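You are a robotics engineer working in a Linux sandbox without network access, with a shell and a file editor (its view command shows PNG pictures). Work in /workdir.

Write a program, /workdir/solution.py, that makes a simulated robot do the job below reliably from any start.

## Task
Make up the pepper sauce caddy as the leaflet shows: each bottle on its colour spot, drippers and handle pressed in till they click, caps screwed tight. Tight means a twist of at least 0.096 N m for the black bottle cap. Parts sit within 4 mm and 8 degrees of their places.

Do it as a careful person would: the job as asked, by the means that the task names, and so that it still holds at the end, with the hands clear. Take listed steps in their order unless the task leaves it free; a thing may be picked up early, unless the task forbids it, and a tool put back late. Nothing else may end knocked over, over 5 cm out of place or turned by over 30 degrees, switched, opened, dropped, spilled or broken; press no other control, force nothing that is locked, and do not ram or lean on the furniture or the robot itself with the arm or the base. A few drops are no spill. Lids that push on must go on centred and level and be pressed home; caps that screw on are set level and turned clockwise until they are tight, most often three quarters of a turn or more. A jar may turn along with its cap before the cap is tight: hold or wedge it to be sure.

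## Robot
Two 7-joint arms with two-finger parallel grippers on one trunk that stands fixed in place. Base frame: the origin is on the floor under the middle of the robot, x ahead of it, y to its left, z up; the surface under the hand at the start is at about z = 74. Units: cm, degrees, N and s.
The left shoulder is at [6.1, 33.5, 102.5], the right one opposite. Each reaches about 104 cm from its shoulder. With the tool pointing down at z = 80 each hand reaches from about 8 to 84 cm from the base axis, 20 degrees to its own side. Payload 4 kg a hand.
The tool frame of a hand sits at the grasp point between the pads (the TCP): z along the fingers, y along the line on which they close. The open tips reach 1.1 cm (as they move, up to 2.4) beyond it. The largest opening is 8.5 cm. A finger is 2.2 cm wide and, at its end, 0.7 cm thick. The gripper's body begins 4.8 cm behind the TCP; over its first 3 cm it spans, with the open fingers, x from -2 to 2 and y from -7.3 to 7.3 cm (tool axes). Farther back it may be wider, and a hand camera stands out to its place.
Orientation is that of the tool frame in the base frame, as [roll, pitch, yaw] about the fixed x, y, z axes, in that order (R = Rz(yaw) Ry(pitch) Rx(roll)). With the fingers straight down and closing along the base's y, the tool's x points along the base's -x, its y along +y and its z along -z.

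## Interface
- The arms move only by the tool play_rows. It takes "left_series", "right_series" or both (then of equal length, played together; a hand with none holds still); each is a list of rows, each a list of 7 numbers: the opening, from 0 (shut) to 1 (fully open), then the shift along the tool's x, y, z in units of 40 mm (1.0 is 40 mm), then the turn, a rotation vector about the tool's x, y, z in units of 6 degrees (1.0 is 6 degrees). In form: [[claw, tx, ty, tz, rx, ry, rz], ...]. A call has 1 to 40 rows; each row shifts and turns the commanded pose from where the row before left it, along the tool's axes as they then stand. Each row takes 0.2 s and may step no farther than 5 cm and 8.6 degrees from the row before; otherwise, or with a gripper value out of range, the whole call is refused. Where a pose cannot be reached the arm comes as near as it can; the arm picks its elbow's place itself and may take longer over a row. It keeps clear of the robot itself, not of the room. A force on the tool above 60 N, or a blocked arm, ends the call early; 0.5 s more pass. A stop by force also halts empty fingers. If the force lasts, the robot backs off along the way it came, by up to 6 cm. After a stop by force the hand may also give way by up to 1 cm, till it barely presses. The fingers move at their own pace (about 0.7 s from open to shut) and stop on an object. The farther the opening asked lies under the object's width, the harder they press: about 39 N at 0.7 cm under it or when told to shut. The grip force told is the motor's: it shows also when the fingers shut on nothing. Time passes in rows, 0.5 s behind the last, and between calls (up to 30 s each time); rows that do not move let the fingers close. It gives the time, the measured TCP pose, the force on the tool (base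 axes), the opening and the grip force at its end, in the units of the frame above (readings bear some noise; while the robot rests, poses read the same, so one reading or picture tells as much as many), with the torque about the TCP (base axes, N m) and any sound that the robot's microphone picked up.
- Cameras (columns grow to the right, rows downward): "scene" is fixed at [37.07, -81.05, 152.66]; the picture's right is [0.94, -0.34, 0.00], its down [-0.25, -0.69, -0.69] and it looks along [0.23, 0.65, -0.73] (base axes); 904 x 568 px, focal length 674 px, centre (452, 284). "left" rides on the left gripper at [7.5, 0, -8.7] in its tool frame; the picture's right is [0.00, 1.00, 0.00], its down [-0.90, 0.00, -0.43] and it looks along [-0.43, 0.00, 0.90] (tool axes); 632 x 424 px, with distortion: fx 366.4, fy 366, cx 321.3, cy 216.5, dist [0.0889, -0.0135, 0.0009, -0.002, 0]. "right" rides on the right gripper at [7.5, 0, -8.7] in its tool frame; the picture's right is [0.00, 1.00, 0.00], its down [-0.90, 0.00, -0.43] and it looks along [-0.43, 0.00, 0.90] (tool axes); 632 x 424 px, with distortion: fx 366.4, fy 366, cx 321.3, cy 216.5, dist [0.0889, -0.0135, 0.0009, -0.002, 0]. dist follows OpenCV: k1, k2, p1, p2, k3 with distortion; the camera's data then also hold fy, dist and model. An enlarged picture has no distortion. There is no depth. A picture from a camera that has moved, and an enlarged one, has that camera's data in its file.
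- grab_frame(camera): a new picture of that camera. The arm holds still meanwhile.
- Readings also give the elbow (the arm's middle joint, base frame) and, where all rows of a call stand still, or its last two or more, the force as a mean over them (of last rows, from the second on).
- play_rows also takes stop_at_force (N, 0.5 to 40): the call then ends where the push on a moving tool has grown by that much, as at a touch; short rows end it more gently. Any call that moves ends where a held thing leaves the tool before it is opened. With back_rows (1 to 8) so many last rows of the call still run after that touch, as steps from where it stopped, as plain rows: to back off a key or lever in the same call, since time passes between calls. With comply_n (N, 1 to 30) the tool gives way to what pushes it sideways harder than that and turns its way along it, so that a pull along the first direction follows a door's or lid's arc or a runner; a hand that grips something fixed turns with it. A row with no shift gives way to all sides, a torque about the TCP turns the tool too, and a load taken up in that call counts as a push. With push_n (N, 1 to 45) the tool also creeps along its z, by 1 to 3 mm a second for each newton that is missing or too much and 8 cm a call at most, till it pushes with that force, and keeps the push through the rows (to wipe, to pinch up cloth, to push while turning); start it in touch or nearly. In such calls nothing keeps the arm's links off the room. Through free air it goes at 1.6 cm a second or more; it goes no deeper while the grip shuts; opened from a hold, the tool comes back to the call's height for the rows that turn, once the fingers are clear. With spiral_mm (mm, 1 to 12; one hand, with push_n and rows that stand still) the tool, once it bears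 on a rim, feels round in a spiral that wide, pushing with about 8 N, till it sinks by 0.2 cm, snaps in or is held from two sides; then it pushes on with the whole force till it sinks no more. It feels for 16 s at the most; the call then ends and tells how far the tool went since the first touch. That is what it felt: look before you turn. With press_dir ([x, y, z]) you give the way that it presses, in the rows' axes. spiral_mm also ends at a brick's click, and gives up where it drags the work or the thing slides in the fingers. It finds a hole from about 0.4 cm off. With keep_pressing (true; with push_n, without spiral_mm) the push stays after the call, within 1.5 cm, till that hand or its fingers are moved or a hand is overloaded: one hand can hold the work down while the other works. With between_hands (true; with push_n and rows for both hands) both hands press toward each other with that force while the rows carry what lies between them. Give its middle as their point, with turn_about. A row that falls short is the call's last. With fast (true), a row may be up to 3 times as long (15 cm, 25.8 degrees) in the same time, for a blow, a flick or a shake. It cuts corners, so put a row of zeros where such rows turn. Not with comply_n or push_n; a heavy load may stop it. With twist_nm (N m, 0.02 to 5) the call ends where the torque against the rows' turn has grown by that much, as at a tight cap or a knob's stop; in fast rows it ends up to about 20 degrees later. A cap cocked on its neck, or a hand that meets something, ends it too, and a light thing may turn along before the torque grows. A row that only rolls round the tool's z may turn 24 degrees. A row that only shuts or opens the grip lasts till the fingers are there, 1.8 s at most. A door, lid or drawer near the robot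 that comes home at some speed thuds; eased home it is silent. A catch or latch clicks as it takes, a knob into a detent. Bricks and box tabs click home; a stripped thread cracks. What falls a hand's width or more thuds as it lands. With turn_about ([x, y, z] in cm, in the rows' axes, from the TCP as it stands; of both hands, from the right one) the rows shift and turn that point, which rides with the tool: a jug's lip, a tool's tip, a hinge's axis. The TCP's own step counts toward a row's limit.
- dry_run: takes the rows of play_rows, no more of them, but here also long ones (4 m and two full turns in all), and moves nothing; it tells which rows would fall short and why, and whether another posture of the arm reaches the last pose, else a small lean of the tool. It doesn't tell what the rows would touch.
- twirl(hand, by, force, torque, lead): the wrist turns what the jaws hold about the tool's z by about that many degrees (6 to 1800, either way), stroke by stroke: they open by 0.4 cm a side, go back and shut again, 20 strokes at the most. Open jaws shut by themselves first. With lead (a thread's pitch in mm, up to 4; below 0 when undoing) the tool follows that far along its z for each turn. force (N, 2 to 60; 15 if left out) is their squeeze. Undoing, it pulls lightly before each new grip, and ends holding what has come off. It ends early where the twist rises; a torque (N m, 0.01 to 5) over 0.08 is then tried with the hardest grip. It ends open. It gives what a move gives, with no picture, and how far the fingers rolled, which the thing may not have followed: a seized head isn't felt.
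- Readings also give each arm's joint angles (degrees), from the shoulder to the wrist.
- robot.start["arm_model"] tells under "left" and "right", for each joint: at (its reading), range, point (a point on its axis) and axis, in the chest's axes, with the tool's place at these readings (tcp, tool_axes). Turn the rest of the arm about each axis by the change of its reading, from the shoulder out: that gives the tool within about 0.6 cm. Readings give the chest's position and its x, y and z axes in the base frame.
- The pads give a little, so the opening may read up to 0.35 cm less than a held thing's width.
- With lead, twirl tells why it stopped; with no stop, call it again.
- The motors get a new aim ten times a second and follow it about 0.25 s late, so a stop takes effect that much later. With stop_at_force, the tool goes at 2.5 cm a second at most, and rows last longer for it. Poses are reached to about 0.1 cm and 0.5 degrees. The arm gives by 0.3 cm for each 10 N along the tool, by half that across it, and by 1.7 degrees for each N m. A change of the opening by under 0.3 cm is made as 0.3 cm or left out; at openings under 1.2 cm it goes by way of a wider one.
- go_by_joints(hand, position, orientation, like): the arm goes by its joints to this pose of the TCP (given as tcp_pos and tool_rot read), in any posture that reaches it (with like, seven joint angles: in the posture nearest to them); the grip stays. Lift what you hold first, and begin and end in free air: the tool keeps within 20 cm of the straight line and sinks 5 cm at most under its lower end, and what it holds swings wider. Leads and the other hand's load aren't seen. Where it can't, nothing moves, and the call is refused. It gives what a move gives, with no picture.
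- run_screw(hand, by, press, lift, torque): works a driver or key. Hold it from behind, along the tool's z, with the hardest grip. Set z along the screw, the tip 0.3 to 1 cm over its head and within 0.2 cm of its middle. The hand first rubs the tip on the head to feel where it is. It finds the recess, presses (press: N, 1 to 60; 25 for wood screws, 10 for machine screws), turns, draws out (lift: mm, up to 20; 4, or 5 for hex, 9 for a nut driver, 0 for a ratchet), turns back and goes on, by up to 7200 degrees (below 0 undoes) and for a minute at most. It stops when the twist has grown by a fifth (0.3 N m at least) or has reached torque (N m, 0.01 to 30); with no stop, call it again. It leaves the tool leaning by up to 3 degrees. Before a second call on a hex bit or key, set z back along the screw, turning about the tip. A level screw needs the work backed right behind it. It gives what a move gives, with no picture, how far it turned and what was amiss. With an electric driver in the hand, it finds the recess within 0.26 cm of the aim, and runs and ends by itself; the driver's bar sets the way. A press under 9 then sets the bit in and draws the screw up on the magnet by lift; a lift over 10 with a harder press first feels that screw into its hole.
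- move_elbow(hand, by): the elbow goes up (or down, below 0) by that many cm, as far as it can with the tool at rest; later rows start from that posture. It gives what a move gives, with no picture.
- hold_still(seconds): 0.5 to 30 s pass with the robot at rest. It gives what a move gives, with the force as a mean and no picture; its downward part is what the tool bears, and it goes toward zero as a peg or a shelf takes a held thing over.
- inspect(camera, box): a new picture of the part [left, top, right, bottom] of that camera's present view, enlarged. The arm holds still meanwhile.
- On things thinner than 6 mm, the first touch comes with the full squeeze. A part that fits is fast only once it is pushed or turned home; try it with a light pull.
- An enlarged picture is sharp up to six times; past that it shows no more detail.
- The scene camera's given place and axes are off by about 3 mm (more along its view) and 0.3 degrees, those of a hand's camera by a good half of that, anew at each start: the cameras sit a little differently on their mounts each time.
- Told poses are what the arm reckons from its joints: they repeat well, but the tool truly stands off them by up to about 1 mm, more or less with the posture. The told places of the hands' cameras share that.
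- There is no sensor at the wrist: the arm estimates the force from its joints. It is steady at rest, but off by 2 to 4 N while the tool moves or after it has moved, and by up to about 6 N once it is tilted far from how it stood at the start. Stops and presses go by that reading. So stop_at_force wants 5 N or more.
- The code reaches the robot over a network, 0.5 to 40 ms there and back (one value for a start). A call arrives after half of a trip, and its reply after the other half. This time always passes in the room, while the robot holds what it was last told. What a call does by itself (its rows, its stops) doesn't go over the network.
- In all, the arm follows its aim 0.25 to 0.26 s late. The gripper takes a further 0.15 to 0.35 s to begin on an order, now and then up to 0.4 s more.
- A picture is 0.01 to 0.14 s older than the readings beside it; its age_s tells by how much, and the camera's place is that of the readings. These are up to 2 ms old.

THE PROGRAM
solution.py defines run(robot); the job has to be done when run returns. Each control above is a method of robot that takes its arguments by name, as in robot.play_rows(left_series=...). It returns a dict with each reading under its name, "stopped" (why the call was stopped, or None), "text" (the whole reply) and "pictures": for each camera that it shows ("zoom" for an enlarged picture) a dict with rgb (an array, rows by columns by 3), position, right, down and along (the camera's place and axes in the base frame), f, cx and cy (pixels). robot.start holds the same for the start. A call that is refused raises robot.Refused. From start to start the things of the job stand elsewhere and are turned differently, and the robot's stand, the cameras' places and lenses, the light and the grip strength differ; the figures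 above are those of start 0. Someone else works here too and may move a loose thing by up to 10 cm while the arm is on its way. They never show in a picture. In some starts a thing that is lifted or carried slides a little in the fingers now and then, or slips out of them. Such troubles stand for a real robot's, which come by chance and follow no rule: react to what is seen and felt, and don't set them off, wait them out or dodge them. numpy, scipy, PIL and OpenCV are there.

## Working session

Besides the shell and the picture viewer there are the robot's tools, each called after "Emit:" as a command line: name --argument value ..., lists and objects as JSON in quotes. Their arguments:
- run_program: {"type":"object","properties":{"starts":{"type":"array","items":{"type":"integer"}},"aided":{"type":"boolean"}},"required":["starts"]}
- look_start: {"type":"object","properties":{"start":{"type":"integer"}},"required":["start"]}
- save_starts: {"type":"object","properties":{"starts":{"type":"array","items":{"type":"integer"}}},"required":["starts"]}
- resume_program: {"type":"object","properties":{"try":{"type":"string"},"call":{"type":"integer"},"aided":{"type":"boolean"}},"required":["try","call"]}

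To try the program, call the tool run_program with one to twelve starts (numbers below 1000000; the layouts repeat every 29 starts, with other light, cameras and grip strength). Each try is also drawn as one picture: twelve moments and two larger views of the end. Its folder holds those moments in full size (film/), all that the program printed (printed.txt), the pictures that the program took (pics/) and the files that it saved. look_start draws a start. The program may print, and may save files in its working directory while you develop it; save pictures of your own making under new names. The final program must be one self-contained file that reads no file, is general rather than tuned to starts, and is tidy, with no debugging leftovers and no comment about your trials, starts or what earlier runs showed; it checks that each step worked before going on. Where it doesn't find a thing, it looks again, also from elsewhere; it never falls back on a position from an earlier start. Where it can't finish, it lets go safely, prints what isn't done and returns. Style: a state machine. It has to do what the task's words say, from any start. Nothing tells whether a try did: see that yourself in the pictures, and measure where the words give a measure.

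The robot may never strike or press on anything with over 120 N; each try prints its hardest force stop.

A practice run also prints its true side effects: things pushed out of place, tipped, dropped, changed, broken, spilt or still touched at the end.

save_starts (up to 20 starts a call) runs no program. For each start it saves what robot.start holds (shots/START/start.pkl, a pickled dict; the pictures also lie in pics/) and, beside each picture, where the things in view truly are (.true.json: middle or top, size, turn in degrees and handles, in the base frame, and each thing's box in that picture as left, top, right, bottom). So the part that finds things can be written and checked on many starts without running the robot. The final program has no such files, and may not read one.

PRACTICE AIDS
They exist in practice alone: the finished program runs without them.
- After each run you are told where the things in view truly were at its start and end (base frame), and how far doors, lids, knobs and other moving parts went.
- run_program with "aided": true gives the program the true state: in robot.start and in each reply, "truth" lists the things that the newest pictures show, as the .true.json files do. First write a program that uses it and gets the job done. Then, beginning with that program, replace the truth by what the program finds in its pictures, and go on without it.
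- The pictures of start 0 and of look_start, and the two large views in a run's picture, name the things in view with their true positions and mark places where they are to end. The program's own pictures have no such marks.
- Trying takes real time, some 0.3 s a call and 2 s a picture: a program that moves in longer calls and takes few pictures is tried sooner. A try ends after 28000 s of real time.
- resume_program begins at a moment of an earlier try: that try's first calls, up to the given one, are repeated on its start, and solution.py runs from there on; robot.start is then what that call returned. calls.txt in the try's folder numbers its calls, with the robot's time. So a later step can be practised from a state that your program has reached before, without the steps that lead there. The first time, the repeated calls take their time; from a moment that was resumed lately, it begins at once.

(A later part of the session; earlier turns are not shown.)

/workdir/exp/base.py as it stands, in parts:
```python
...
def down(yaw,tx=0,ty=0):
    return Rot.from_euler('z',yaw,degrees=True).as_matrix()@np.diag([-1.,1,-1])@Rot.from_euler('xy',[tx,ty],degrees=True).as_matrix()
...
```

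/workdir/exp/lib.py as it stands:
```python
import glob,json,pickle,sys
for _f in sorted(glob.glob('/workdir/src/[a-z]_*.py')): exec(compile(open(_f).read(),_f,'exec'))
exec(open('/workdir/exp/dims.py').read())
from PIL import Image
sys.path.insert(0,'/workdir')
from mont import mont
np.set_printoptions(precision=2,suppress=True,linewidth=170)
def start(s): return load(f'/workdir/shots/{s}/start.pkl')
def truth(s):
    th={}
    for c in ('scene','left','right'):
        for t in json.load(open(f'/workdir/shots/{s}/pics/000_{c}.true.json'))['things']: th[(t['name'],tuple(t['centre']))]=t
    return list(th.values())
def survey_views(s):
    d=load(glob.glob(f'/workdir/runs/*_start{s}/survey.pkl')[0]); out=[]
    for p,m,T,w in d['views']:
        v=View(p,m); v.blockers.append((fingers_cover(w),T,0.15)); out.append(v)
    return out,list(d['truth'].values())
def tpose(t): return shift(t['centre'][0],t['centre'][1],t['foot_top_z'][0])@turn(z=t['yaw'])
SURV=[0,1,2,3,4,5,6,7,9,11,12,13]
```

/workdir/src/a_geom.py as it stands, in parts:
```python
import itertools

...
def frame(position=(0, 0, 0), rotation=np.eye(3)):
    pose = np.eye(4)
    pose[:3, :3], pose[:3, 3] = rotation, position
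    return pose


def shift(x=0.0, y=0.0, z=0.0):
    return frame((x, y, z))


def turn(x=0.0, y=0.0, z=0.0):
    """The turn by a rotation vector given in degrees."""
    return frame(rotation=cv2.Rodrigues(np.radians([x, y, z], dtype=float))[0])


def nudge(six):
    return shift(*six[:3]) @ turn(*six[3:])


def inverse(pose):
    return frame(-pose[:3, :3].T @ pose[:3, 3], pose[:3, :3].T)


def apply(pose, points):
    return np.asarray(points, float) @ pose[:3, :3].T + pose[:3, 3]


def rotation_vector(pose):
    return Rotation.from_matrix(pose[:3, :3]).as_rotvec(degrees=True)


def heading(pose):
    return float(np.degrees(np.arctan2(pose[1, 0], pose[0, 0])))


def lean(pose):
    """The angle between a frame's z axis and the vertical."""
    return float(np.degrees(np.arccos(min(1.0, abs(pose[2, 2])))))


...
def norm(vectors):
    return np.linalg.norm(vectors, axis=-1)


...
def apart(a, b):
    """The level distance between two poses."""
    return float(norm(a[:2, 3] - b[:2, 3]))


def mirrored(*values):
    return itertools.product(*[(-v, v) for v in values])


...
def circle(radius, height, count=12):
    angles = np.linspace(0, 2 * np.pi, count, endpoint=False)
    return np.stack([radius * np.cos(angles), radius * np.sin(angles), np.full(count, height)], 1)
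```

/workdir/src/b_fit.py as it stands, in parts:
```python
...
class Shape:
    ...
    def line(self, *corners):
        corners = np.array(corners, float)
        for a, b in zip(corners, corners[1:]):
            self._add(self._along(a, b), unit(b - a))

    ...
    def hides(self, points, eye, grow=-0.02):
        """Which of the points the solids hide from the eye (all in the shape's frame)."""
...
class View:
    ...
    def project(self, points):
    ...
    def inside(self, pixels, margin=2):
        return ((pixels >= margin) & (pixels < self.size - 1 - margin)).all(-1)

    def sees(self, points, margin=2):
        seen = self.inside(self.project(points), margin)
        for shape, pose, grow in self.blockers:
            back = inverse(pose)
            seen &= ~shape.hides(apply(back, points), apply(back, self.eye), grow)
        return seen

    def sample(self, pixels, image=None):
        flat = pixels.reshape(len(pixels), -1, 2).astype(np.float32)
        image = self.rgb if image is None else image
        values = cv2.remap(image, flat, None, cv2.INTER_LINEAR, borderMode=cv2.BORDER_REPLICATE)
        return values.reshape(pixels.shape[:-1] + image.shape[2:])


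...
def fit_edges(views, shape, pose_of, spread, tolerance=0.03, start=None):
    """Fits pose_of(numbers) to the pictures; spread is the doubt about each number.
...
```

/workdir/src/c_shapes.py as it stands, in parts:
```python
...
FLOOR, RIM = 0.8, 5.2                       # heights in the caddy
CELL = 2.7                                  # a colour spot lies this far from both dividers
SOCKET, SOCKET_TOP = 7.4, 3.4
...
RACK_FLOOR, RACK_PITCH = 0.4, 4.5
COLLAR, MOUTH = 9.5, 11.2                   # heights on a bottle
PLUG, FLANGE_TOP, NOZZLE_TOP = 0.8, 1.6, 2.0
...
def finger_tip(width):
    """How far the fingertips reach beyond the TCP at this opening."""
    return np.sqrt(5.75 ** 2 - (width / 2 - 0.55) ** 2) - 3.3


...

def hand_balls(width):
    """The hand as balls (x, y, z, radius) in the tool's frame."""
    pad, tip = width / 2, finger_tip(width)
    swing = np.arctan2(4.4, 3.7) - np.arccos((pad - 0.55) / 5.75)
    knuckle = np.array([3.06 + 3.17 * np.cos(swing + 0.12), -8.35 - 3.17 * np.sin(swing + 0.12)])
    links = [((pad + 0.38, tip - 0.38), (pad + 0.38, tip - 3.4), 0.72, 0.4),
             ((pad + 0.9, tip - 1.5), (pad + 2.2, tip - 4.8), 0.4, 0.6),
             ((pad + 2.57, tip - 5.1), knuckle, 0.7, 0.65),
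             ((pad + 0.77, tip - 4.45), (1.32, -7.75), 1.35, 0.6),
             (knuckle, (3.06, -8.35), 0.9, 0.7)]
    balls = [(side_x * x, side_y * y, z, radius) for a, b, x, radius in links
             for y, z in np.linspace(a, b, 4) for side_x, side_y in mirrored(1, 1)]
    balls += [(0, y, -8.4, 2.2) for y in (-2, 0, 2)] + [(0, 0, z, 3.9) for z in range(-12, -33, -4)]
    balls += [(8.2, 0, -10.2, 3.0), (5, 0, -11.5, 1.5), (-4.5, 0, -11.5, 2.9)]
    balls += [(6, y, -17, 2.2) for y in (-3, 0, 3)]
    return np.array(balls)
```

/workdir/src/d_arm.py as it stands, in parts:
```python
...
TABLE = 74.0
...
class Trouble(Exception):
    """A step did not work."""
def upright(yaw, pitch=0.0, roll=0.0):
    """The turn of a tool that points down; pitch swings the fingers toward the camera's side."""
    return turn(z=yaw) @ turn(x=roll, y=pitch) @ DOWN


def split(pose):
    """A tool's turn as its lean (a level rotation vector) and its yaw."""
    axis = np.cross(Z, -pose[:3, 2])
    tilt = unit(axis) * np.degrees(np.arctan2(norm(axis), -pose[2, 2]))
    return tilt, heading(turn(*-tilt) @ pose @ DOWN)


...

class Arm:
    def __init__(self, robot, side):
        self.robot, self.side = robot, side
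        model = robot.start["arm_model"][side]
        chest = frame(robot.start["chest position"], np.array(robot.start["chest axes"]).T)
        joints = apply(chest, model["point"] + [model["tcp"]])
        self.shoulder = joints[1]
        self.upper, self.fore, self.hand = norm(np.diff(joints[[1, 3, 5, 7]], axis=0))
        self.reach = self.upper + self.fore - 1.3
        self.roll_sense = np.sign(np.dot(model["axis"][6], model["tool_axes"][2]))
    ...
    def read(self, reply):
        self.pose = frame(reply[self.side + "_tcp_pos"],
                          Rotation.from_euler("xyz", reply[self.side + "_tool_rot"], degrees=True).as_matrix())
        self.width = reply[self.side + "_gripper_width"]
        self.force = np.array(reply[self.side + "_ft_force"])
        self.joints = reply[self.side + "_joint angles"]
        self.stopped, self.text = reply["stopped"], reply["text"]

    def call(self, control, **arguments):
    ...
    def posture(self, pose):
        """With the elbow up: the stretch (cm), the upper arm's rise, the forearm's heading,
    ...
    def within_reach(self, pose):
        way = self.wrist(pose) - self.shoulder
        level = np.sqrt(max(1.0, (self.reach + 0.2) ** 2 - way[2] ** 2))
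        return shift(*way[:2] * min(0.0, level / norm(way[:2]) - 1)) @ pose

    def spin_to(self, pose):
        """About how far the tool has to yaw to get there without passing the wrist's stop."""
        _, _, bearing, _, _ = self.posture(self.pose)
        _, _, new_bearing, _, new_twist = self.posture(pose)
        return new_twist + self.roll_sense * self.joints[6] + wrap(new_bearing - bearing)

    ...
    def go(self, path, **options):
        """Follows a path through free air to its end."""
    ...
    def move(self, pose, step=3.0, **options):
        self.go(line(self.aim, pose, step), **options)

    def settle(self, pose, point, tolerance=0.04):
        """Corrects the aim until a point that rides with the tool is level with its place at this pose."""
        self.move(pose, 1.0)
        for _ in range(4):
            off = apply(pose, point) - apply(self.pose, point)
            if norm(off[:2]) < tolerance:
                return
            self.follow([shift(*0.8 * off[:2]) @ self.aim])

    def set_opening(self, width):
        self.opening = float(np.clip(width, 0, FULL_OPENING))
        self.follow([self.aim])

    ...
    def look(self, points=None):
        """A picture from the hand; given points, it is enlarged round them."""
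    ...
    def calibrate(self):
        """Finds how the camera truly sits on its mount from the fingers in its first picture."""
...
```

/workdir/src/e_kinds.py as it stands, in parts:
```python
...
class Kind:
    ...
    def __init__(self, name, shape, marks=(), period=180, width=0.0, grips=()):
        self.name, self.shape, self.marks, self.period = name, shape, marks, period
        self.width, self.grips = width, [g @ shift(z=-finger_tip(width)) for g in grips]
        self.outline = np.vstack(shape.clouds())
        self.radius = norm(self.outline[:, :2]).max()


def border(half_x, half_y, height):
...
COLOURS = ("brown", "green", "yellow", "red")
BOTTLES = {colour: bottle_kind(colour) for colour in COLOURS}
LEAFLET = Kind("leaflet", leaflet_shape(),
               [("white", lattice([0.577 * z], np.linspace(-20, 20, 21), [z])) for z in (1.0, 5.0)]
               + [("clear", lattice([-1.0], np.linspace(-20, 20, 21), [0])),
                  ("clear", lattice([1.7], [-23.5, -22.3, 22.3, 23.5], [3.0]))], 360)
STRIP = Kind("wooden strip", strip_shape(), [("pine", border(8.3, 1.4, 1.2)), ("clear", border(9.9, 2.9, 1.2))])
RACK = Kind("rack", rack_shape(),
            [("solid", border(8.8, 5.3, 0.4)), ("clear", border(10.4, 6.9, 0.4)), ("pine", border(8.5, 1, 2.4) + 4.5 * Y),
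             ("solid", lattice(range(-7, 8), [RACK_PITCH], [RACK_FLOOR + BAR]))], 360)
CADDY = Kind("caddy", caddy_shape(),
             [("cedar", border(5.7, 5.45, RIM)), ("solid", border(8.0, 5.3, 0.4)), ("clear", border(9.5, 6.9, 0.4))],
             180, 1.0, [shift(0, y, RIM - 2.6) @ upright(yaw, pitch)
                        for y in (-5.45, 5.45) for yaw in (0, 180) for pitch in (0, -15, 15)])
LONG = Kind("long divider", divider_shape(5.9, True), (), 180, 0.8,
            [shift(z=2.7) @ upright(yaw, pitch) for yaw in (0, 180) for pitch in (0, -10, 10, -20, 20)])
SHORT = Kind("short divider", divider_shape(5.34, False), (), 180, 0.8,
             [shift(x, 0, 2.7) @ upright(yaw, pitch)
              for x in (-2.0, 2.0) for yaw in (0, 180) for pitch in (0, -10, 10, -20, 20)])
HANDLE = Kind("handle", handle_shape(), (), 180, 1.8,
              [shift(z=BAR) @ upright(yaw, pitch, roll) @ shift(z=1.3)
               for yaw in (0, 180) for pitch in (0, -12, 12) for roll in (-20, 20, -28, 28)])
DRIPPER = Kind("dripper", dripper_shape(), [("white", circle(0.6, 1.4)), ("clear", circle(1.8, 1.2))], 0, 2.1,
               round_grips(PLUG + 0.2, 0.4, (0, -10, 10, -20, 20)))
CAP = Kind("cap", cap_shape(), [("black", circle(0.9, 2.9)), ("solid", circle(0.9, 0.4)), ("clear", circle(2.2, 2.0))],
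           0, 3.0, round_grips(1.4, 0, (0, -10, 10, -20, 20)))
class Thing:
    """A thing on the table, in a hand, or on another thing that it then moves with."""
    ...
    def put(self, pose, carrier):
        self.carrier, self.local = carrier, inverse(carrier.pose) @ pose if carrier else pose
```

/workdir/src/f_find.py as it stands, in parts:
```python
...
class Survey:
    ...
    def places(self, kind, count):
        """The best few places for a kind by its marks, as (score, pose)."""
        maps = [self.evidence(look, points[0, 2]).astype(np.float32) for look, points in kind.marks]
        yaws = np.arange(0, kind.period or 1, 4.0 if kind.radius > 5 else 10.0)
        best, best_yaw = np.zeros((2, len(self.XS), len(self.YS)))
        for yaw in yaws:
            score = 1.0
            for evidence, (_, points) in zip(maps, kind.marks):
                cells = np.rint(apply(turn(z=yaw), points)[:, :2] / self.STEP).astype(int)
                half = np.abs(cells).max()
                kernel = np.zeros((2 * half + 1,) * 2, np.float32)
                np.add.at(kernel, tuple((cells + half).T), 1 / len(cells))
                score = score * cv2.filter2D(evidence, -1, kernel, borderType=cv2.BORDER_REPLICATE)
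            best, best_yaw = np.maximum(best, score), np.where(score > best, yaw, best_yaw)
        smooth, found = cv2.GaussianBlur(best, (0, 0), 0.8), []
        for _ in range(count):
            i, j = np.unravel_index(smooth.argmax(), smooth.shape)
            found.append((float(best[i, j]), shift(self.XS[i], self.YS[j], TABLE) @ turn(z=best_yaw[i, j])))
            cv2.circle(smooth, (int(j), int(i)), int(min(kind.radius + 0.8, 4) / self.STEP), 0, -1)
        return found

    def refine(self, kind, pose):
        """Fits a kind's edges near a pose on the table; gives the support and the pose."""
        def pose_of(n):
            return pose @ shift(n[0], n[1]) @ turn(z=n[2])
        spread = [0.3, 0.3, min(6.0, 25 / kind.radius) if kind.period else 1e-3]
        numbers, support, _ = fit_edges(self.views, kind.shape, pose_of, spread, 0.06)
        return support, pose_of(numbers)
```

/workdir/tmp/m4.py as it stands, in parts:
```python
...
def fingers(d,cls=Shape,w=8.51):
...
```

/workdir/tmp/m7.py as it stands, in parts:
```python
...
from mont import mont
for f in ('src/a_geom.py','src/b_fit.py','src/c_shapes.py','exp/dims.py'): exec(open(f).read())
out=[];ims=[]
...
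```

View /workdir/tmp/a.png

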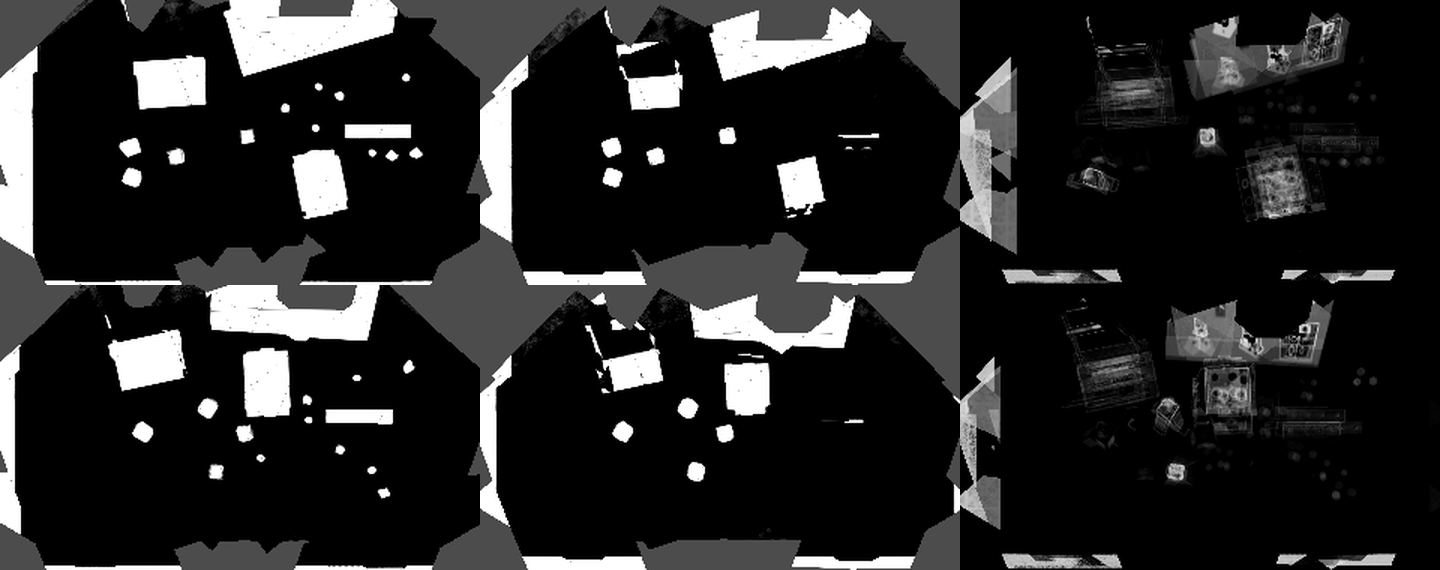

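```bash
cd /workdir; python3 - <<'E'
s=open('src/f_find.py').read()
s=s.replace('''            for evidence, (_, points) in zip(maps, kind.marks):''','''            for evidence, (look, points) in zip(maps, kind.marks):''')
s=s.replace('''                score = score * cv2.filter2D(evidence, -1, kernel, borderType=cv2.BORDER_REPLICATE)
''','''                share = cv2.filter2D(evidence, -1, kernel, borderType=cv2.BORDER_REPLICATE)
                score = score * (share ** 2 if look == "clear" else share)
''')
s=s[:s.index('    def refine(')]+'''    def refine(self, kind, pose):
        """Fits a kind's edges near a pose on the table; gives the support and the pose."""
        def pose_of(n):
            return pose @ shift(n[0], n[1]) @ turn(z=n[2])
        spread = [0.3, 0.3, min(8.0, 25 / kind.radius) if kind.period else 1e-3]
        numbers, support, _ = fit_edges(self.views, kind.shape, pose_of, spread, 0.06)
        return support, pose_of(numbers)

    def find(self, kind):
        """The pose of the likeliest thing of this kind that is not yet explained, if there is one."""
        places = self.places(kind, 3)
        turns = (0, -25, 25) if kind.period == 90 else (0, 180) if kind is RACK else (0,)
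        fits = [(score, *self.refine(kind, pose @ turn(z=by))) for score, pose in places for by in turns
                if score >= max(kind.least_score, 0.6 * places[0][0])]
        _, support, pose = max(fits, key=lambda fit: fit[0] * fit[1], default=(0, 0, None))
        return pose if support > 0.3 else None

    def spots(self, caddy):
        """Where each colour's spot lies in the caddy."""
        cells = [np.array([x, y, FLOOR]) for x, y in mirrored(CELL, CELL)]
        match = np.zeros((len(cells), len(COLOURS)))
        for (i, cell), (j, colour) in itertools.product(enumerate(cells), enumerate(COLOURS)):
            points = apply(caddy.pose, cell + circle(0.5, 0.05))
            values = [view.sample(view.project(points)[None], looks[colour])[0][view.sees(points)]
                      for view, looks in zip(self.views, self.looks)]
            match[i, j] = np.concatenate(values + [[0]]).mean()
        order = max(itertools.permutations(range(len(cells))), key=lambda o: match[o, range(len(o))].sum())
        if np.sort(match[order, range(len(order))])[1] < 0.3:
            raise Trouble("the colour spots are not plain to see")
        return {colour: cells[i] for colour, i in zip(COLOURS, order)}
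'''
open('src/f_find.py','w').write(s)
s=open('src/e_kinds.py').read()
s=s.replace('''        self.radius = norm(self.outline[:, :2]).max()
''','''        self.radius = norm(self.outline[:, :2]).max()
        self.least_score = 0.2
''')
open('src/e_kinds.py','w').write(s)
s=open('src/c_shapes.py').read()
s=s.replace('def hand_balls(width):','@functools.lru_cache(None)\ndef hand_balls(width):')
open('src/c_shapes.py','w').write(s)
s=open('src/a_geom.py').read()
s=s.replace('import itertools','import functools\nimport itertools')
open('src/a_geom.py','w').write(s)
s=open('src/b_fit.py').read()
s=s.replace('''    def sees(self, points, margin=2):
        seen = self.inside(self.project(points), margin)
        for shape, pose, grow in self.blockers:
            back = inverse(pose)
            seen &= ~shape.hides(apply(back, points), apply(back, self.eye), grow)
        return seen
''','''    def sees(self, points, margin=2):
        seen = self.inside(self.project(points), margin)
        for shape, pose, grow in self.blockers:
            back = inverse(pose)
            seen[seen] = ~shape.hides(apply(back, points[seen]), apply(back, self.eye), grow)
        return seen
''')
open('src/b_fit.py','w').write(s)
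E
cat > src/g_plan.py <<'E'


# ----------------------------------------------------------------------------
# Grips and ways that keep clear of the things on the table
# ----------------------------------------------------------------------------

STANDOFF = 6.0          # the hand looks at a thing from this far behind its grip
SPARE = 2.0             # the fingers open this much wider than a thing to take it
LET_GO = 1.4            # and this much to leave it


def clearance(points, radii, things):
    """The smallest gap between some balls and the things."""
    gap = 9.0
    for thing in things:
        local = apply(inverse(thing.pose), points)
        near = norm(local[:, :2]) - radii < thing.kind.radius + 3
        if near.any():
            gap = min(gap, (thing.kind.shape.distance(local[near]) - radii[near]).min())
    return float(gap)


def hand_clearance(pose, width, things):
    balls = hand_balls(round(width, 1))
    points = apply(pose, balls[:, :3])
    return min(clearance(points, balls[:, 3], things), (points[:, 2] - balls[:, 3]).min() - TABLE)


def part_clearance(kind, pose, things):
    return clearance(apply(pose, kind.outline), np.zeros(len(kind.outline)), things)


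def crowding(gap):
    return np.inf if gap < 0.12 else (max(0.0, 1.5 - gap) / 0.7) ** 2


def route(arm, goal, things):
    """The lowest clear way to a pose: up, across and down."""
    def gap(pose):
        room = hand_clearance(pose, max(arm.width, arm.opening), things)
        if arm.held:
            load = pose @ arm.held.local
            room = min(room, part_clearance(arm.held.kind, load, things),
                       apply(load, arm.held.kind.outline)[:, 2].min() - TABLE)
        return room

    def clear(path, needed):
        return all(gap(pose) >= needed for pose in path)

    start, step = arm.aim, 3.0 if arm.held else 4.0
    spin, at_start, at_goal = arm.spin_to(goal), gap(start), gap(goal)
    if apart(start, goal) < 1.5 and abs(spin) < 10 and clear(line(start, goal, 1.0), min(at_start, at_goal, 1) - 0.3):
        return line(start, goal, step)
    for height in np.arange(max(start[2, 3], goal[2, 3]), TABLE + 42, 1.5):
        up, over = (arm.within_reach(shift(z=height - pose[2, 3]) @ pose) for pose in (start, goal))
        if (clear(line(up, over, 2.0, spin), 2.2) and clear(line(start, up, 1.5), min(at_start, 1) - 0.3)
                and clear(line(over, goal, 1.5), min(at_goal, 1) - 0.3)):
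            return line(start, up, step) + [up] + line(up, over, step, spin) + [over] + line(over, goal, step)
    raise Trouble(f"no clear way for the {arm.side} hand")


class Grasp:
    """A way to take a thing: the tool's poses from the look to the grip, and from there until it is free."""

    def __init__(self, arm, thing, grip):
        self.arm, self.thing, self.grip = arm, thing, grip

    def ways(self):
        thing = self.thing
        if thing.kind is SHORT and thing.carrier:
            return self.under_the_handle()
        at = thing.pose @ self.grip
        return [at @ shift(z=-STANDOFF), at], [shift(z=3.0) @ at]

    def under_the_handle(self):
        """The short divider stands so near the handle that the hand has to lean away from that."""
        rack = self.thing.carrier.pose
        plate = inverse(rack) @ self.thing.pose
        plate = shift(plate[0, 3], 0, RACK_FLOOR) @ turn(z=180 * round(heading(plate) / 180))

        def leaning(angle, about, lift=0.0):
            return rack @ shift(z=about + lift) @ turn(x=angle) @ shift(z=-about) @ plate @ self.grip

        return ([leaning(20, 3.2) @ shift(z=-STANDOFF), leaning(20, 3.2), leaning(7.5, 1.0)],
                [leaning(10, 1.0, 0.5), leaning(16, 1.0, 1.0), leaning(22, 1.0, 1.8), leaning(22, 1.0, 4.0)])

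    def strain(self):
        way_in, way_out = self.ways()
        return max(self.arm.strain(pose) for pose in way_in + way_out) + (lean(self.grip) / 18) ** 2

    def crowding(self, things):
        thing, (way_in, way_out) = self.thing, self.ways()
        others = [other for other in things if other is not thing]
        poses = [pose for a, b in zip(way_in, way_in[1:]) for pose in line(a, b, 2.0)] + way_in[:1]
        gap = min([hand_clearance(pose, thing.kind.width + SPARE, others) for pose in poses]
                  + [hand_clearance(pose, thing.kind.width, others) for pose in way_in[-1:] + way_out])
        eye, sight = (way_in[0] @ self.arm.camera)[:3, 3], apply(thing.pose, thing.kind.outline)
        hidden = np.any([other.kind.shape.hides(apply(inverse(other.pose), sight), apply(inverse(other.pose), eye))
                         for other in others if other is not thing.carrier and apart(other.pose, thing.pose) < 20]
                        + [np.zeros(len(sight), bool)], 0)
        return crowding(gap) + 6 * hidden.mean()


def cheapest(options, first_cost, further_cost):
    """The option with the least sum of two costs, and that sum; the dearer cost is reckoned only where needed."""
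    best, least = None, np.inf
    for cost, option in sorted(((first_cost(o), o) for o in options), key=lambda pair: pair[0]):
        if cost >= least:
            break
        cost += further_cost(option)
        if cost < least:
            best, least = option, cost
    return best, least


def viewpoint(arm, target, yaw, pitch, distance):
    """The tool's pose from which its camera looks at a point from that far."""
    pose = upright(yaw, pitch)
    camera = pose @ arm.camera
    return shift(*np.array(target) - distance * camera[:3, 2] - camera[:3, 3]) @ pose
E
cat > src/h_job.py <<'E'


# ----------------------------------------------------------------------------
# The job as a state machine
# ----------------------------------------------------------------------------

# Views of the table for the left hand (mirrored for the right): x, y, the tool's yaw and pitch, distance.
SIDE_VIEWS = ((58, 30, 40, 0, 48), (72, 30, 180, 36, 46), (52, 40, -70, 0, 42))
MIDDLE_VIEWS = ((76, -4, 150, 40, 46), (60, 2, 20, 0, 48))
PARKED = SIDE_VIEWS[-1]
EASY_REACH = 63.0       # level distance from a shoulder to the caddy up to which the hand can stand upright


class Step:
    """One part to be put into its seat on a base; entry is the height over the seat at which they meet."""

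    def __init__(self, name, kind, base, seat, entry, gap, push=0.0):
        self.name, self.kind, self.base, self.seat = name, kind, base, seat
        self.entry, self.gap, self.push = entry, gap, push
        self.part, self.troubles = None, 0

    def seats(self):
        return [self.seat @ turn(z=yaw) for yaw in range(0, 360, self.kind.period or 15)]


class Job:
    def __init__(self, robot):
        self.arms = [Arm(robot, side) for side in ("right", "left")]
        self.arm = self.arms[-1]
        self.things, self.steps = [], []
        self.grasp = self.seat = self.base_pose = None
        self.misses = 0

    def run(self):
        state = self.survey
        while state:
            try:
                state = state()
            except Trouble as trouble:
                state = self.recover(trouble)

    # Helpers

    @property
    def step(self):
        return self.steps[0]

    def all_of(self, kind):
        return [thing for thing in self.things if thing.kind is kind]

    def obstacles(self, *but):
        return [thing for thing in self.things if not isinstance(thing.carrier, Arm) and thing not in but]

    def travel(self, arm, goal):
        arm.go(route(arm, goal, self.obstacles()))

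    def take_post(self, arm, post):
        x, y, yaw, pitch, distance = post
        pose = viewpoint(arm, (x, arm.outward * y, TABLE), arm.outward * yaw, pitch, distance)
        if arm.joints[1] < 0:
            arm.unwind(pose)
        self.travel(arm, pose)

    def use(self, arm):
        if arm is not self.arm:
            self.take_post(self.arm, PARKED)
            self.arm = arm

    def sight(self, thing, spread, points=None):
        """Looks closely at a thing and corrects its pose; spread is the doubt in its own frame."""
        arm, pose = self.arm, thing.pose
        if points is None:
            points = thing.kind.outline
        view = arm.look(np.vstack([apply(pose, points) + 2.5 * spread[0] * side for side in (X, -X, Y, -Y)]))
        view.blockers += [(other.kind.shape, other.pose, 0.05) for other in self.obstacles(thing)
                          if apart(other.pose, pose) < 25]
        numbers, support, _ = fit_edges([view], thing.kind.shape, lambda n: pose @ nudge(n), spread)
        return support, pose @ nudge(numbers)

    def sight_load(self):
        """Looks how the held part sits in the fingers."""
        arm, part = self.arm, self.arm.held
        local, pads = part.local, shift(z=finger_tip(arm.width) - 0.7)
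        view = arm.look(np.vstack([apply(part.pose, part.kind.outline) + 0.6 * side for side in (X, -X, Y, -Y)]))
        view.blockers = view.blockers[:1] + [(other.kind.shape, other.pose, 0.05) for other in self.obstacles()
                                             if apart(other.pose, part.pose) < 15]

        def local_of(n):
            return pads @ nudge([*n[:5], 0]) @ inverse(pads) @ local @ turn(z=n[5])

        roll, twist = 1.5 if part.kind is HANDLE else 0.15, 2.0 if part.kind.period == 90 else 0.1
        fits = [fit_edges([view], part.kind.shape, lambda n: arm.pose @ local_of(n),
                          [0.12 * wide, 0.015, 0.1 * wide, roll, 1.2 * wide, twist]) for wide in (1, 4)]
        numbers, support, _ = fits[fits[1][1] > fits[0][1] + 0.05]
        return support, local_of(numbers)

    # States

    def survey(self):
        views = [arm.calibrate() for arm in self.arms]
        for arm, posts in zip(self.arms, (SIDE_VIEWS, MIDDLE_VIEWS[::-1] + SIDE_VIEWS[1::-1] + SIDE_VIEWS[2:])):
            for post in posts:
                self.take_post(arm, post)
                views.append(arm.look())
        survey = Survey(views)
        for kind in [LEAFLET, CADDY, RACK, STRIP, *list(BOTTLES.values())[::-1]] + [CAP] * 4 + [DRIPPER] * 4:
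            pose = survey.find(kind)
            if pose is None:
                raise Trouble(f"no {kind.name} in sight")
            found = [Thing(kind, pose)]
            if kind is RACK:
                found += [Thing(part, shift(0, y, RACK_FLOOR), found[0])
                          for part, y in ((LONG, -RACK_PITCH), (SHORT, 0), (HANDLE, RACK_PITCH))]
            for thing in found:
                survey.explain(thing)
            self.things += found
        caddy, = self.all_of(CADDY)
        spots, floor = survey.spots(caddy), shift(z=FLOOR)
        bottles = [self.all_of(BOTTLES[colour])[0] for colour in COLOURS]
        self.steps = [Step("long divider", LONG, caddy, floor, RIM - FLOOR, 2.0),
                      Step("short divider", SHORT, caddy, floor @ turn(z=90), RIM - FLOOR, 2.0)]
        self.steps += [Step(colour + " bottle", BOTTLES[colour], caddy, shift(*spots[colour]), RIM - FLOOR, 2.0)
                       for colour in COLOURS]
        self.steps += [Step("dripper of the " + bottle.kind.name, DRIPPER, bottle, shift(z=MOUTH - PLUG), PLUG, 3.0, 30)
                       for bottle in bottles]
        self.steps += [Step("cap of the " + bottle.kind.name, CAP, bottle, shift(z=COLLAR + 0.3), 2.2, 4.5)
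                       for bottle in bottles]
        self.steps.append(Step("handle", HANDLE, caddy, floor, SOCKET_TOP - FLOOR, 1.2, 35))
        if max(norm(caddy.pose[:2, 3] - arm.shoulder[:2]) for arm in self.arms) > EASY_REACH:
            self.steps.insert(0, Step("caddy", CADDY, None, None, 0.0, 1.5))
        return self.plan

    def free_places(self, caddy):
        """Free places for the caddy that both hands reach with ease, the best first."""
        others = self.obstacles(caddy)

        def cost(pose):
            far = max(norm(pose[:2, 3] - arm.shoulder[:2]) for arm in self.arms)
            gap = part_clearance(CADDY, pose, others) if far < EASY_REACH - 1 else 0
            if gap < 1.2:
                return np.inf
            return (max(0, far - 56) / 5) ** 2 + (max(0, 3 - gap) / 1.2) ** 2 + apart(pose, caddy.pose) / 20

        poses = [shift(x, y, TABLE) @ turn(z=heading(caddy.pose) + yaw)
                 for x in range(36, 60, 2) for y in range(-16, 17, 2) for yaw in range(-90, 90, 30)]
        ranked = sorted(((cost(pose), pose) for pose in poses), key=lambda pair: pair[0])
        return [pose for value, pose in ranked[:8] if value < ranked[0][0] + 0.5]

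    def hover_height(self, seat):
        """How high over its seat the part is clear of all things, whichever way it is a little off."""
        step, others = self.step, self.obstacles(*self.all_of(self.step.kind) * (self.step.kind is CADDY))
        height = step.entry + step.gap
        while height < 16 and part_clearance(step.kind, shift(z=height) @ seat, others) < 1.4:
            height += 0.5
        return height

    def plan(self):
        """Chooses the part, the hand, the grip, and the way round that the part goes in."""
        if not self.steps:
            return self.finish
        step = self.step
        parts = [t for t in self.all_of(step.kind) if t.carrier is None or t.carrier.kind is RACK]
        seats = [step.base.pose @ seat for seat in step.seats()] if step.base else self.free_places(parts[0])
        if not seats:
            raise Trouble("no free place for the caddy")
        hover = shift(z=self.hover_height(seats[0]))
        choice = {}

        def first_cost(grasp):
            arm = grasp.arm
            return (grasp.strain() + (1.0 if arm is not self.arm else abs(arm.spin_to(grasp.ways()[0][0])) / 500)
                    + apart(grasp.thing.pose, seats[0]) / 30)

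        def further_cost(grasp):
            arm, grip, cost = grasp.arm, grasp.grip, grasp.crowding(self.obstacles())
            if cost == np.inf:
                return cost
            others, twist = self.obstacles(grasp.thing, step.base), arm.posture(grasp.thing.pose @ grip)[4]
            choice[grasp], more = cheapest(
                seats, lambda seat: (max(arm.strain(seat @ grip), arm.strain(hover @ seat @ grip))
                                     + abs(arm.posture(seat @ grip)[4] - twist) / 500),
                lambda seat: crowding(min(hand_clearance(pose @ grip, step.kind.width + LET_GO, others)
                                          for pose in (seat, hover @ seat))) / 2)
            return cost + more

        self.grasp, _ = cheapest([Grasp(arm, part, grip) for arm in self.arms for part in parts
                                  for grip in step.kind.grips], first_cost, further_cost)
        if not self.grasp:
            raise Trouble(f"no clear grip on the {step.kind.name}")
        step.part, seat = self.grasp.thing, choice[self.grasp]
        self.seat = inverse(step.base.pose) @ seat if step.base else seat
        return self.approach

    def approach(self):
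        """Brings the hand over the part and looks where it is now."""
        part = self.step.part
        self.use(self.grasp.arm)
        self.arm.opening = part.kind.width + SPARE
        self.travel(self.arm, self.grasp.ways()[0][0])
        slant = 1.5 if part.carrier else 0.01
        support, pose = self.sight(part, [0.3, 0.3, 0.06, slant, 0.01, min(8.0, 12 / part.kind.radius)
                                          if part.kind.period else 0.01])
        if support < 0.35:
            raise Trouble(f"the {part.kind.name} is not where it was")
        part.put(pose, part.carrier)
        return self.take

    def take(self):
        arm, part = self.arm, self.step.part
        way_in, way_out = self.grasp.ways()
        arm.move(way_in[0], 1.5)
        arm.go(through(way_in, 0.5), stop_at_force=12)
        arm.set_opening(part.kind.width - 0.8)
        if abs(arm.width - part.kind.width) > 0.35:
            raise Trouble(f"the fingers closed to {arm.width:.1f} cm on the {part.kind.name}")
        part.carrier, part.local, arm.held = arm, inverse(self.grasp.grip), part
        arm.go(through(way_in[-1:] + way_out, 0.6))
        return self.carry

    def seat_pose(self):
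        return self.step.base.pose @ self.seat if self.step.base else self.seat

    def tool_over_seat(self, height):
        return shift(z=height) @ self.seat_pose() @ inverse(self.step.part.local)

    def carry(self):
        self.misses = 0
        self.travel(self.arm, self.tool_over_seat(self.hover_height(self.seat_pose())))
        return self.aim

    def aim(self):
        """Looks at the held part and at its seat, and again from nearer where the first look was from afar."""
        arm, step = self.arm, self.step
        support, step.part.local = self.sight_load()
        if step.base:
            target = step.base
            if step.kind is CAP:
                target, = [thing for thing in self.all_of(DRIPPER) if thing.carrier is step.base]
            points = circle(1.6, MOUTH).tolist() + circle(1.6, COLLAR).tolist() if step.kind is DRIPPER else None
            support, pose = self.sight(target, [0.15, 0.15, 0.06, 0.01, 0.01, 1.0], points)
            if support < 0.35:
                raise Trouble(f"the {target.kind.name} is not where it was")
            step.base.put(pose if target is step.base else pose @ inverse(target.local), step.base.carrier)
        near = step.entry + step.gap
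        height = step.part.pose[2, 3] - self.seat_pose()[2, 3]
        if height > near + 2:
            arm.go(through([arm.aim, self.tool_over_seat(height), self.tool_over_seat(near)], 1.5))
            return self.aim
        return self.insert

    def insert(self):
        """Lowers the part into its seat; where it bears on the rim, lifts it and tries a little aside."""
        arm, step = self.arm, self.step
        aside = 0.07 * np.array([(0, 0), (0, 0), (0, 1), (0, -1), (1, 0), (-1, 0), (1, 1), (-1, -1)][self.misses])
        offset = shift(*self.seat_pose()[:2, :2] @ aside)
        arm.settle(offset @ self.tool_over_seat(step.entry + 0.3), step.part.local[:3, 3])
        start = arm.aim
        depths = np.concatenate([np.arange(0.1, 0.85, 0.1), np.arange(1.2, step.entry - 0.2, 0.4),
                                 np.arange(max(0.9, step.entry), step.entry + 0.65, 0.1)])
        arm.follow([shift(z=-depth) @ start for depth in depths], stop_at_force=8)
        left = step.part.pose[2, 3] - self.seat_pose()[2, 3]
        if step.base and left > step.entry - 0.25:
            self.misses += 1
            if self.misses == 8:
                raise Trouble(f"the {step.kind.name} does not go in")
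            arm.move(self.tool_over_seat(step.entry + step.gap), 1.0)
            return self.aim
        return self.press if step.push else self.screw if step.kind is CAP else self.release

    def press(self):
        arm, step = self.arm, self.step
        left = step.part.pose[2, 3] - self.seat_pose()[2, 3]
        arm.follow(line(arm.aim, shift(z=-left - 0.035 * step.push) @ arm.aim, 0.12), stop_at_force=step.push)
        arm.aim = arm.pose
        return self.release

    def screw(self):
        arm = self.arm
        if lean(arm.pose) > 2:
            centre = self.step.part.pose
            arm.set_opening(CAP.width + LET_GO)
            arm.move(shift(*centre[:3, 3] + 1.4 * Z) @ upright(split(arm.pose)[1]) @ shift(z=-finger_tip(CAP.width)), 1)
        arm.call("twirl", hand=arm.side, by=900, force=20, torque=0.15, lead=3)
        arm.aim, arm.opening = arm.pose, arm.width
        return self.release

    def release(self):
        arm, step = self.arm, self.step
        step.part.put(self.seat_pose(), step.base)
        arm.held = None
        arm.set_opening(step.kind.width + LET_GO)
        arm.move(arm.aim @ shift(z=-STANDOFF), 1.5)
        return self.check

    def check(self):
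        step = self.step
        support, pose = self.sight(step.part, [0.12, 0.12, 0.15, 0.5, 0.5, 1.0])
        step.part.put(pose if step.kind in (CAP, CADDY) else step.part.pose, step.base)
        self.steps.pop(0)
        return self.plan

    def finish(self):
        self.take_post(self.arm, PARKED)

    def recover(self, trouble):
        print("Not done:", trouble)


def run(robot):
    Job(robot).run()
E
python3 - <<'E'
s=open('/workdir/src/d_arm.py').read()
s=s.replace('''class Arm:
''','''def through(poses, step):
    return [pose for a, b in zip(poses, poses[1:]) for pose in line(a, b, step)]


class Arm:
''')
s=s.replace('''    def settle(''','''    def unwind(self, pose):
        """Goes to a pose by the joints, into the posture with the upper arm ahead and the elbow up."""
        angles = Rotation.from_matrix(pose[:3, :3]).as_euler("xyz", degrees=True)
        self.call("go_by_joints", hand=self.side, position=pose[:3, 3].tolist(), orientation=angles.tolist(),
                  like=[0, 25, 0, 80, 0, 80, float(-self.roll_sense * self.posture(pose)[4])])
        self.aim = self.pose

    def settle(''')
open('/workdir/src/d_arm.py','w').write(s)
E
cat > exp/fake.py <<'E'
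"kinematic dry run of the planner on true layouts (no pictures, no physics)"
exec(open('/workdir/exp/lib.py').read())
import time
NAME={'gift caddy':CADDY,'short dark divider':RACK,'dripper rack':STRIP,'white dripper':DRIPPER,'black bottle cap':CAP,**{c+' sauce bottle':BOTTLES[c] for c in COLOURS}}
LEAF={0:(86,-21,16),1:(89,-17,-5),2:(88,-2,17),3:(83,-7,-12),4:(87,-6,6),5:(87,-14,-3),6:(86,-15,13),7:(79,-16,-6),9:(93,-8,-1),11:(83,-2,-15),12:(84,-4,-11),13:(90,6,3)}
class R: 
    class Refused(Exception): pass
ROWS=[0]
def follow(a,path,**o):
    ROWS[0]+=len(path)+2.5
    for p,q in zip([a.aim]+path,path):
        d=inverse(p)@q; assert norm(d[:3,3])<5 and norm(rotation_vector(d))<8.6,(norm(d[:3,3]),norm(rotation_vector(d)))
    tw=[a.posture(p) for p in path]
    if max(t[0] for t in tw)>a.reach+.6 or max(t[3] for t in tw)>113 or (max(abs(t[4]) for t in tw[2:]+[tw[-1]])>150 and ROWS[0]>130): print('   ! path',np.abs(tw).max(0))
    a.aim=a.pose=path[-1]; a.joints=[0,20,0,80,0,80,-a.roll_sense*a.posture(a.pose)[4]]
    a.width=a.opening if not a.held else a.held.kind.width; return True
Arm.follow=follow; Arm.unwind=lambda a,p:None; Arm.calibrate=lambda a:None; Arm.look=lambda a,p=None:None; Arm.call=lambda *a,**k:None
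def so(a,w): a.opening=w; a.width=max(w,J.step.kind.width)
Arm.set_opening=so
Job.sight=lambda j,t,s,p=None:(1,t.pose); Job.sight_load=lambda j:(1,j.arm.held.local)
class Survey:
    def __init__(s,v): pass
    def explain(s,t): pass
    def find(s,k):
        if k is LEAFLET: x,y,a=LEAF.get(S,(88,-10,0)); return shift(x,y,74)@turn(z=a)
        for t in TR:
            if NAME.get(t['name']) is k: TR.remove(t); p=tpose(t); p[2,3]=74; return p
        if k is STRIP: return shift(65,-37,74)@turn(z=90)
    def spots(s,c): return {k:np.array([a*2.7,b*2.7,.8]) for k,(a,b) in dict(green=(-1,1),brown=(1,1),red=(-1,-1),yellow=(1,-1)).items()}
op=Job.plan
def plan(j):
    t=time.time(); r=op(j)
    if j.steps:
        g=j.grasp; OUT.append(f"{j.step.kind.name[:3]}:{g.arm.side[0]}{lean(g.grip):.0f}/{g.strain():.1f}/{g.crowding(j.obstacles()):.1f}"+(f"({time.time()-t:.0f}s)" if time.time()-t>3 else '')+(f"->{j.seat[:2,3]}" if j.step.kind is CADDY else ''))
    return r
Job.plan=plan
for S in map(int,sys.argv[1:]):
    r=R(); r.start=start(S); TR=survey_views(S)[1] if S in SURV else truth(S); OUT=[]; ROWS[0]=0
    J=Job(r); t0=time.time(); J.run(); print(S,' '.join(OUT),f'rows {ROWS[0]*.2:.0f}s cpu {time.time()-t0:.0f}')
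E
python3 exp/fake.py 0 1 2 3 4 5 8> tmp/f1 2>&1 & python3 exp/fake.py 6 7 9 11 12 13 10 14 >tmp/f2 2>&1; wait; cat tmp/f1 tmp/f2
```

```text
0 cad:l0/0.0/0.0->[ 42. -10.] lon:l10/0.3/0.5 sho:l0/0.1/2.2 bro:l12/0.4/0.0 gre:l0/0.0/0.0 yel:l0/0.0/0.0 red:l0/0.0/0.0 dri:r0/0.0/0.6 dri:r0/0.0/0.6 dri:r10/0.3/0.7 dri:r10/0.4/0.7 cap:r0/0.0/0.0 cap:r0/0.2/0.0 cap:r0/0.0/0.0 cap:r0/0.3/0.0 han:l20/1.7/0.0 rows 390s cpu 7
   ! path [ 72.42  50.06  51.58 121.4   68.36]
   ! path [ 72.42  73.8   52.69 118.3   88.88]
1 cad:l0/0.0/0.0->[46. -6.] lon:l0/0.1/0.4 sho:l10/0.3/2.2 bro:l0/0.0/0.0 gre:l24/1.8/0.0 yel:l24/1.8/0.0 red:l0/0.1/0.0 dri:r0/0.1/0.6 dri:r0/0.0/0.6 dri:r0/0.2/0.6 dri:r20/1.3/0.8 cap:r0/0.0/0.0 cap:r0/0.3/0.0 cap:r10/0.3/0.1 cap:r10/0.3/0.1 han:l20/1.2/0.0 rows 394s cpu 7
2 cad:l0/0.5/0.0->[42. -6.] lon:l0/0.0/0.4 sho:l10/1.3/2.2 bro:l0/0.0/0.0 gre:l0/0.0/0.0 yel:l0/0.0/0.0 red:l12/0.4/0.0 dri:l10/0.3/0.7 dri:l10/0.3/0.7 dri:r10/0.4/0.7 dri:r10/0.3/0.7 cap:r0/0.0/0.0 cap:r0/0.3/0.0 cap:r0/0.0/0.0 cap:r0/0.0/0.0 han:l20/1.2/0.0 rows 378s cpu 6
   ! path [ 72.43  61.52  40.86 118.67  45.07]
   ! path [ 72.43  71.15  42.09 116.93  88.85]
3 cad:l0/0.0/0.0->[54.  2.] lon:l0/0.0/0.4 sho:l10/0.3/2.2 bro:l12/0.6/0.0 gre:l12/0.4/0.0 yel:l0/0.0/0.0 red:l0/0.0/0.0 dri:l0/0.0/0.6 dri:l10/0.6/0.7 dri:r0/0.0/0.6 dri:r10/0.3/0.7 cap:r0/0.0/0.0 cap:r0/0.2/0.0 cap:r0/0.0/0.0 cap:r0/0.4/0.0 han:l20/1.2/0.0 rows 379s cpu 8
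4 lon:l0/0.0/0.4 sho:l0/0.2/2.2 bro:l0/0.0/0.0 gre:l0/0.0/0.0 yel:l0/0.0/0.0 red:l12/0.4/0.0 dri:l10/0.3/0.7 dri:l10/0.3/0.7 dri:l10/0.3/0.7 dri:l20/1.2/0.8 cap:l0/0.0/0.0 cap:l0/0.0/0.0 cap:l10/0.3/0.1 cap:r0/0.0/0.0 han:l20/1.3/0.0 rows 375s cpu 8
5 cad:l15/0.8/0.0->[44. -8.] lon:l10/0.4/0.5 sho:l0/0.2/2.2 bro:l0/0.0/0.0 gre:l0/0.0/0.0 yel:l0/0.0/0.0 red:l0/0.1/0.0 dri:l10/0.3/0.7 dri:r0/0.0/0.6 dri:r0/0.2/0.6 dri:r10/0.3/0.7 cap:r0/0.0/0.0 cap:r0/0.0/0.0 cap:r10/0.3/0.1 cap:r10/0.3/0.1 han:l20/2.0/0.0 rows 387s cpu 8
6 cad:l0/0.0/0.0->[46. -6.] lon:l0/0.0/0.4 sho:l10/0.3/2.2 bro:l0/0.0/0.0 gre:l24/2.6/0.0 yel:l0/0.3/0.0 red:l0/0.0/0.0 dri:r0/0.0/0.6 dri:r0/0.0/0.6 dri:r10/0.4/0.7 dri:r10/0.5/0.7 cap:r0/0.0/0.0 cap:r0/0.0/0.0 cap:r0/0.0/0.0 cap:r10/0.3/0.1 han:l20/1.2/0.0 rows 374s cpu 7
7 lon:l0/0.0/0.4 sho:l20/1.5/3.1 bro:r12/0.4/0.0 gre:r0/0.2/0.0 yel:l12/1.5/0.0 red:l12/0.6/0.0 dri:l0/0.1/0.6 dri:r0/0.0/0.6 dri:r10/0.4/0.7 dri:r10/0.3/0.7 cap:r0/0.0/0.0 cap:r0/0.3/0.0 cap:r10/0.3/0.1 cap:r10/0.3/0.1 han:l20/1.5/0.0 rows 379s cpu 7
9 cad:l0/0.0/0.0->[42. 10.] lon:l0/0.0/0.4 sho:l0/0.0/2.2 bro:l0/0.0/0.0 gre:l24/3.1/0.0 yel:l24/1.8/0.0 red:l0/0.0/0.0 dri:l10/0.3/0.7 dri:r10/0.4/0.7 dri:r0/0.0/0.6 dri:r10/0.3/0.7 cap:r0/0.0/0.0 cap:r0/0.0/0.0 cap:r10/0.3/0.1 cap:r10/1.0/0.1 han:l20/1.2/0.0 rows 400s cpu 7
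11 lon:l0/0.0/0.4 sho:l10/0.9/2.2 bro:l12/1.4/0.0 gre:l0/0.0/0.0 yel:l0/0.0/0.0 red:l0/0.0/0.0 dri:l0/0.0/0.6 dri:l0/0.0/0.6 dri:l10/0.6/0.7 dri:r0/0.0/0.6 cap:r0/0.0/0.0 cap:r0/0.0/0.0 cap:r10/0.3/0.1 cap:l10/0.3/0.1 han:l20/1.2/0.0 rows 362s cpu 8
12 lon:l0/0.0/0.4 sho:l10/0.7/2.2 bro:l0/0.0/0.0 gre:l0/0.0/0.0 yel:l0/0.2/0.0 red:l12/0.9/0.0 dri:l0/0.0/0.6 dri:r0/0.0/0.6 dri:r0/0.0/0.6 dri:r0/0.0/0.6 cap:r0/0.0/0.0 cap:r10/0.3/0.1 cap:r0/0.0/0.0 cap:r0/0.0/0.0 han:l20/1.2/0.0 rows 378s cpu 9
13 lon:l0/0.0/0.4 sho:l10/0.3/2.2 bro:l0/0.0/0.0 gre:l24/1.8/0.0 yel:l12/0.4/0.0 red:l12/0.4/0.0 dri:l0/0.0/0.6 dri:l10/0.3/0.7 dri:r0/0.0/0.6 dri:r20/1.2/0.8 cap:r10/0.3/0.1 cap:r0/0.0/0.0 cap:r10/0.3/0.1 cap:l0/0.0/0.0 han:l20/1.2/0.0 rows 367s cpu 7
10 lon:l0/0.4/0.4 sho:l0/0.1/2.2 bro:l0/0.0/0.0 gre:l0/0.2/0.0 yel:l0/0.0/0.0 red:l12/0.5/0.0 dri:l0/0.0/0.6 dri:l0/0.0/0.6 dri:r0/0.1/0.6 dri:r0/0.0/0.6 cap:r0/0.0/0.0 cap:r0/0.0/0.0 cap:r10/0.3/0.1 cap:r0/0.0/0.0 han:l20/1.5/0.0 rows 375s cpu 8
14 lon:l0/0.1/0.4 sho:l10/0.8/2.2 bro:l0/0.0/0.0 gre:l0/0.0/0.0 yel:l12/0.5/0.0 red:l0/0.0/0.0 dri:l0/0.0/0.6 dri:r0/0.0/0.6 dri:r0/0.0/0.6 dri:r10/0.4/0.7 cap:r0/0.0/0.0 cap:r0/0.0/0.0 cap:r0/0.4/0.0 cap:r0/0.0/6.6 han:l20/1.3/0.0 rows 377s cpu 7
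```

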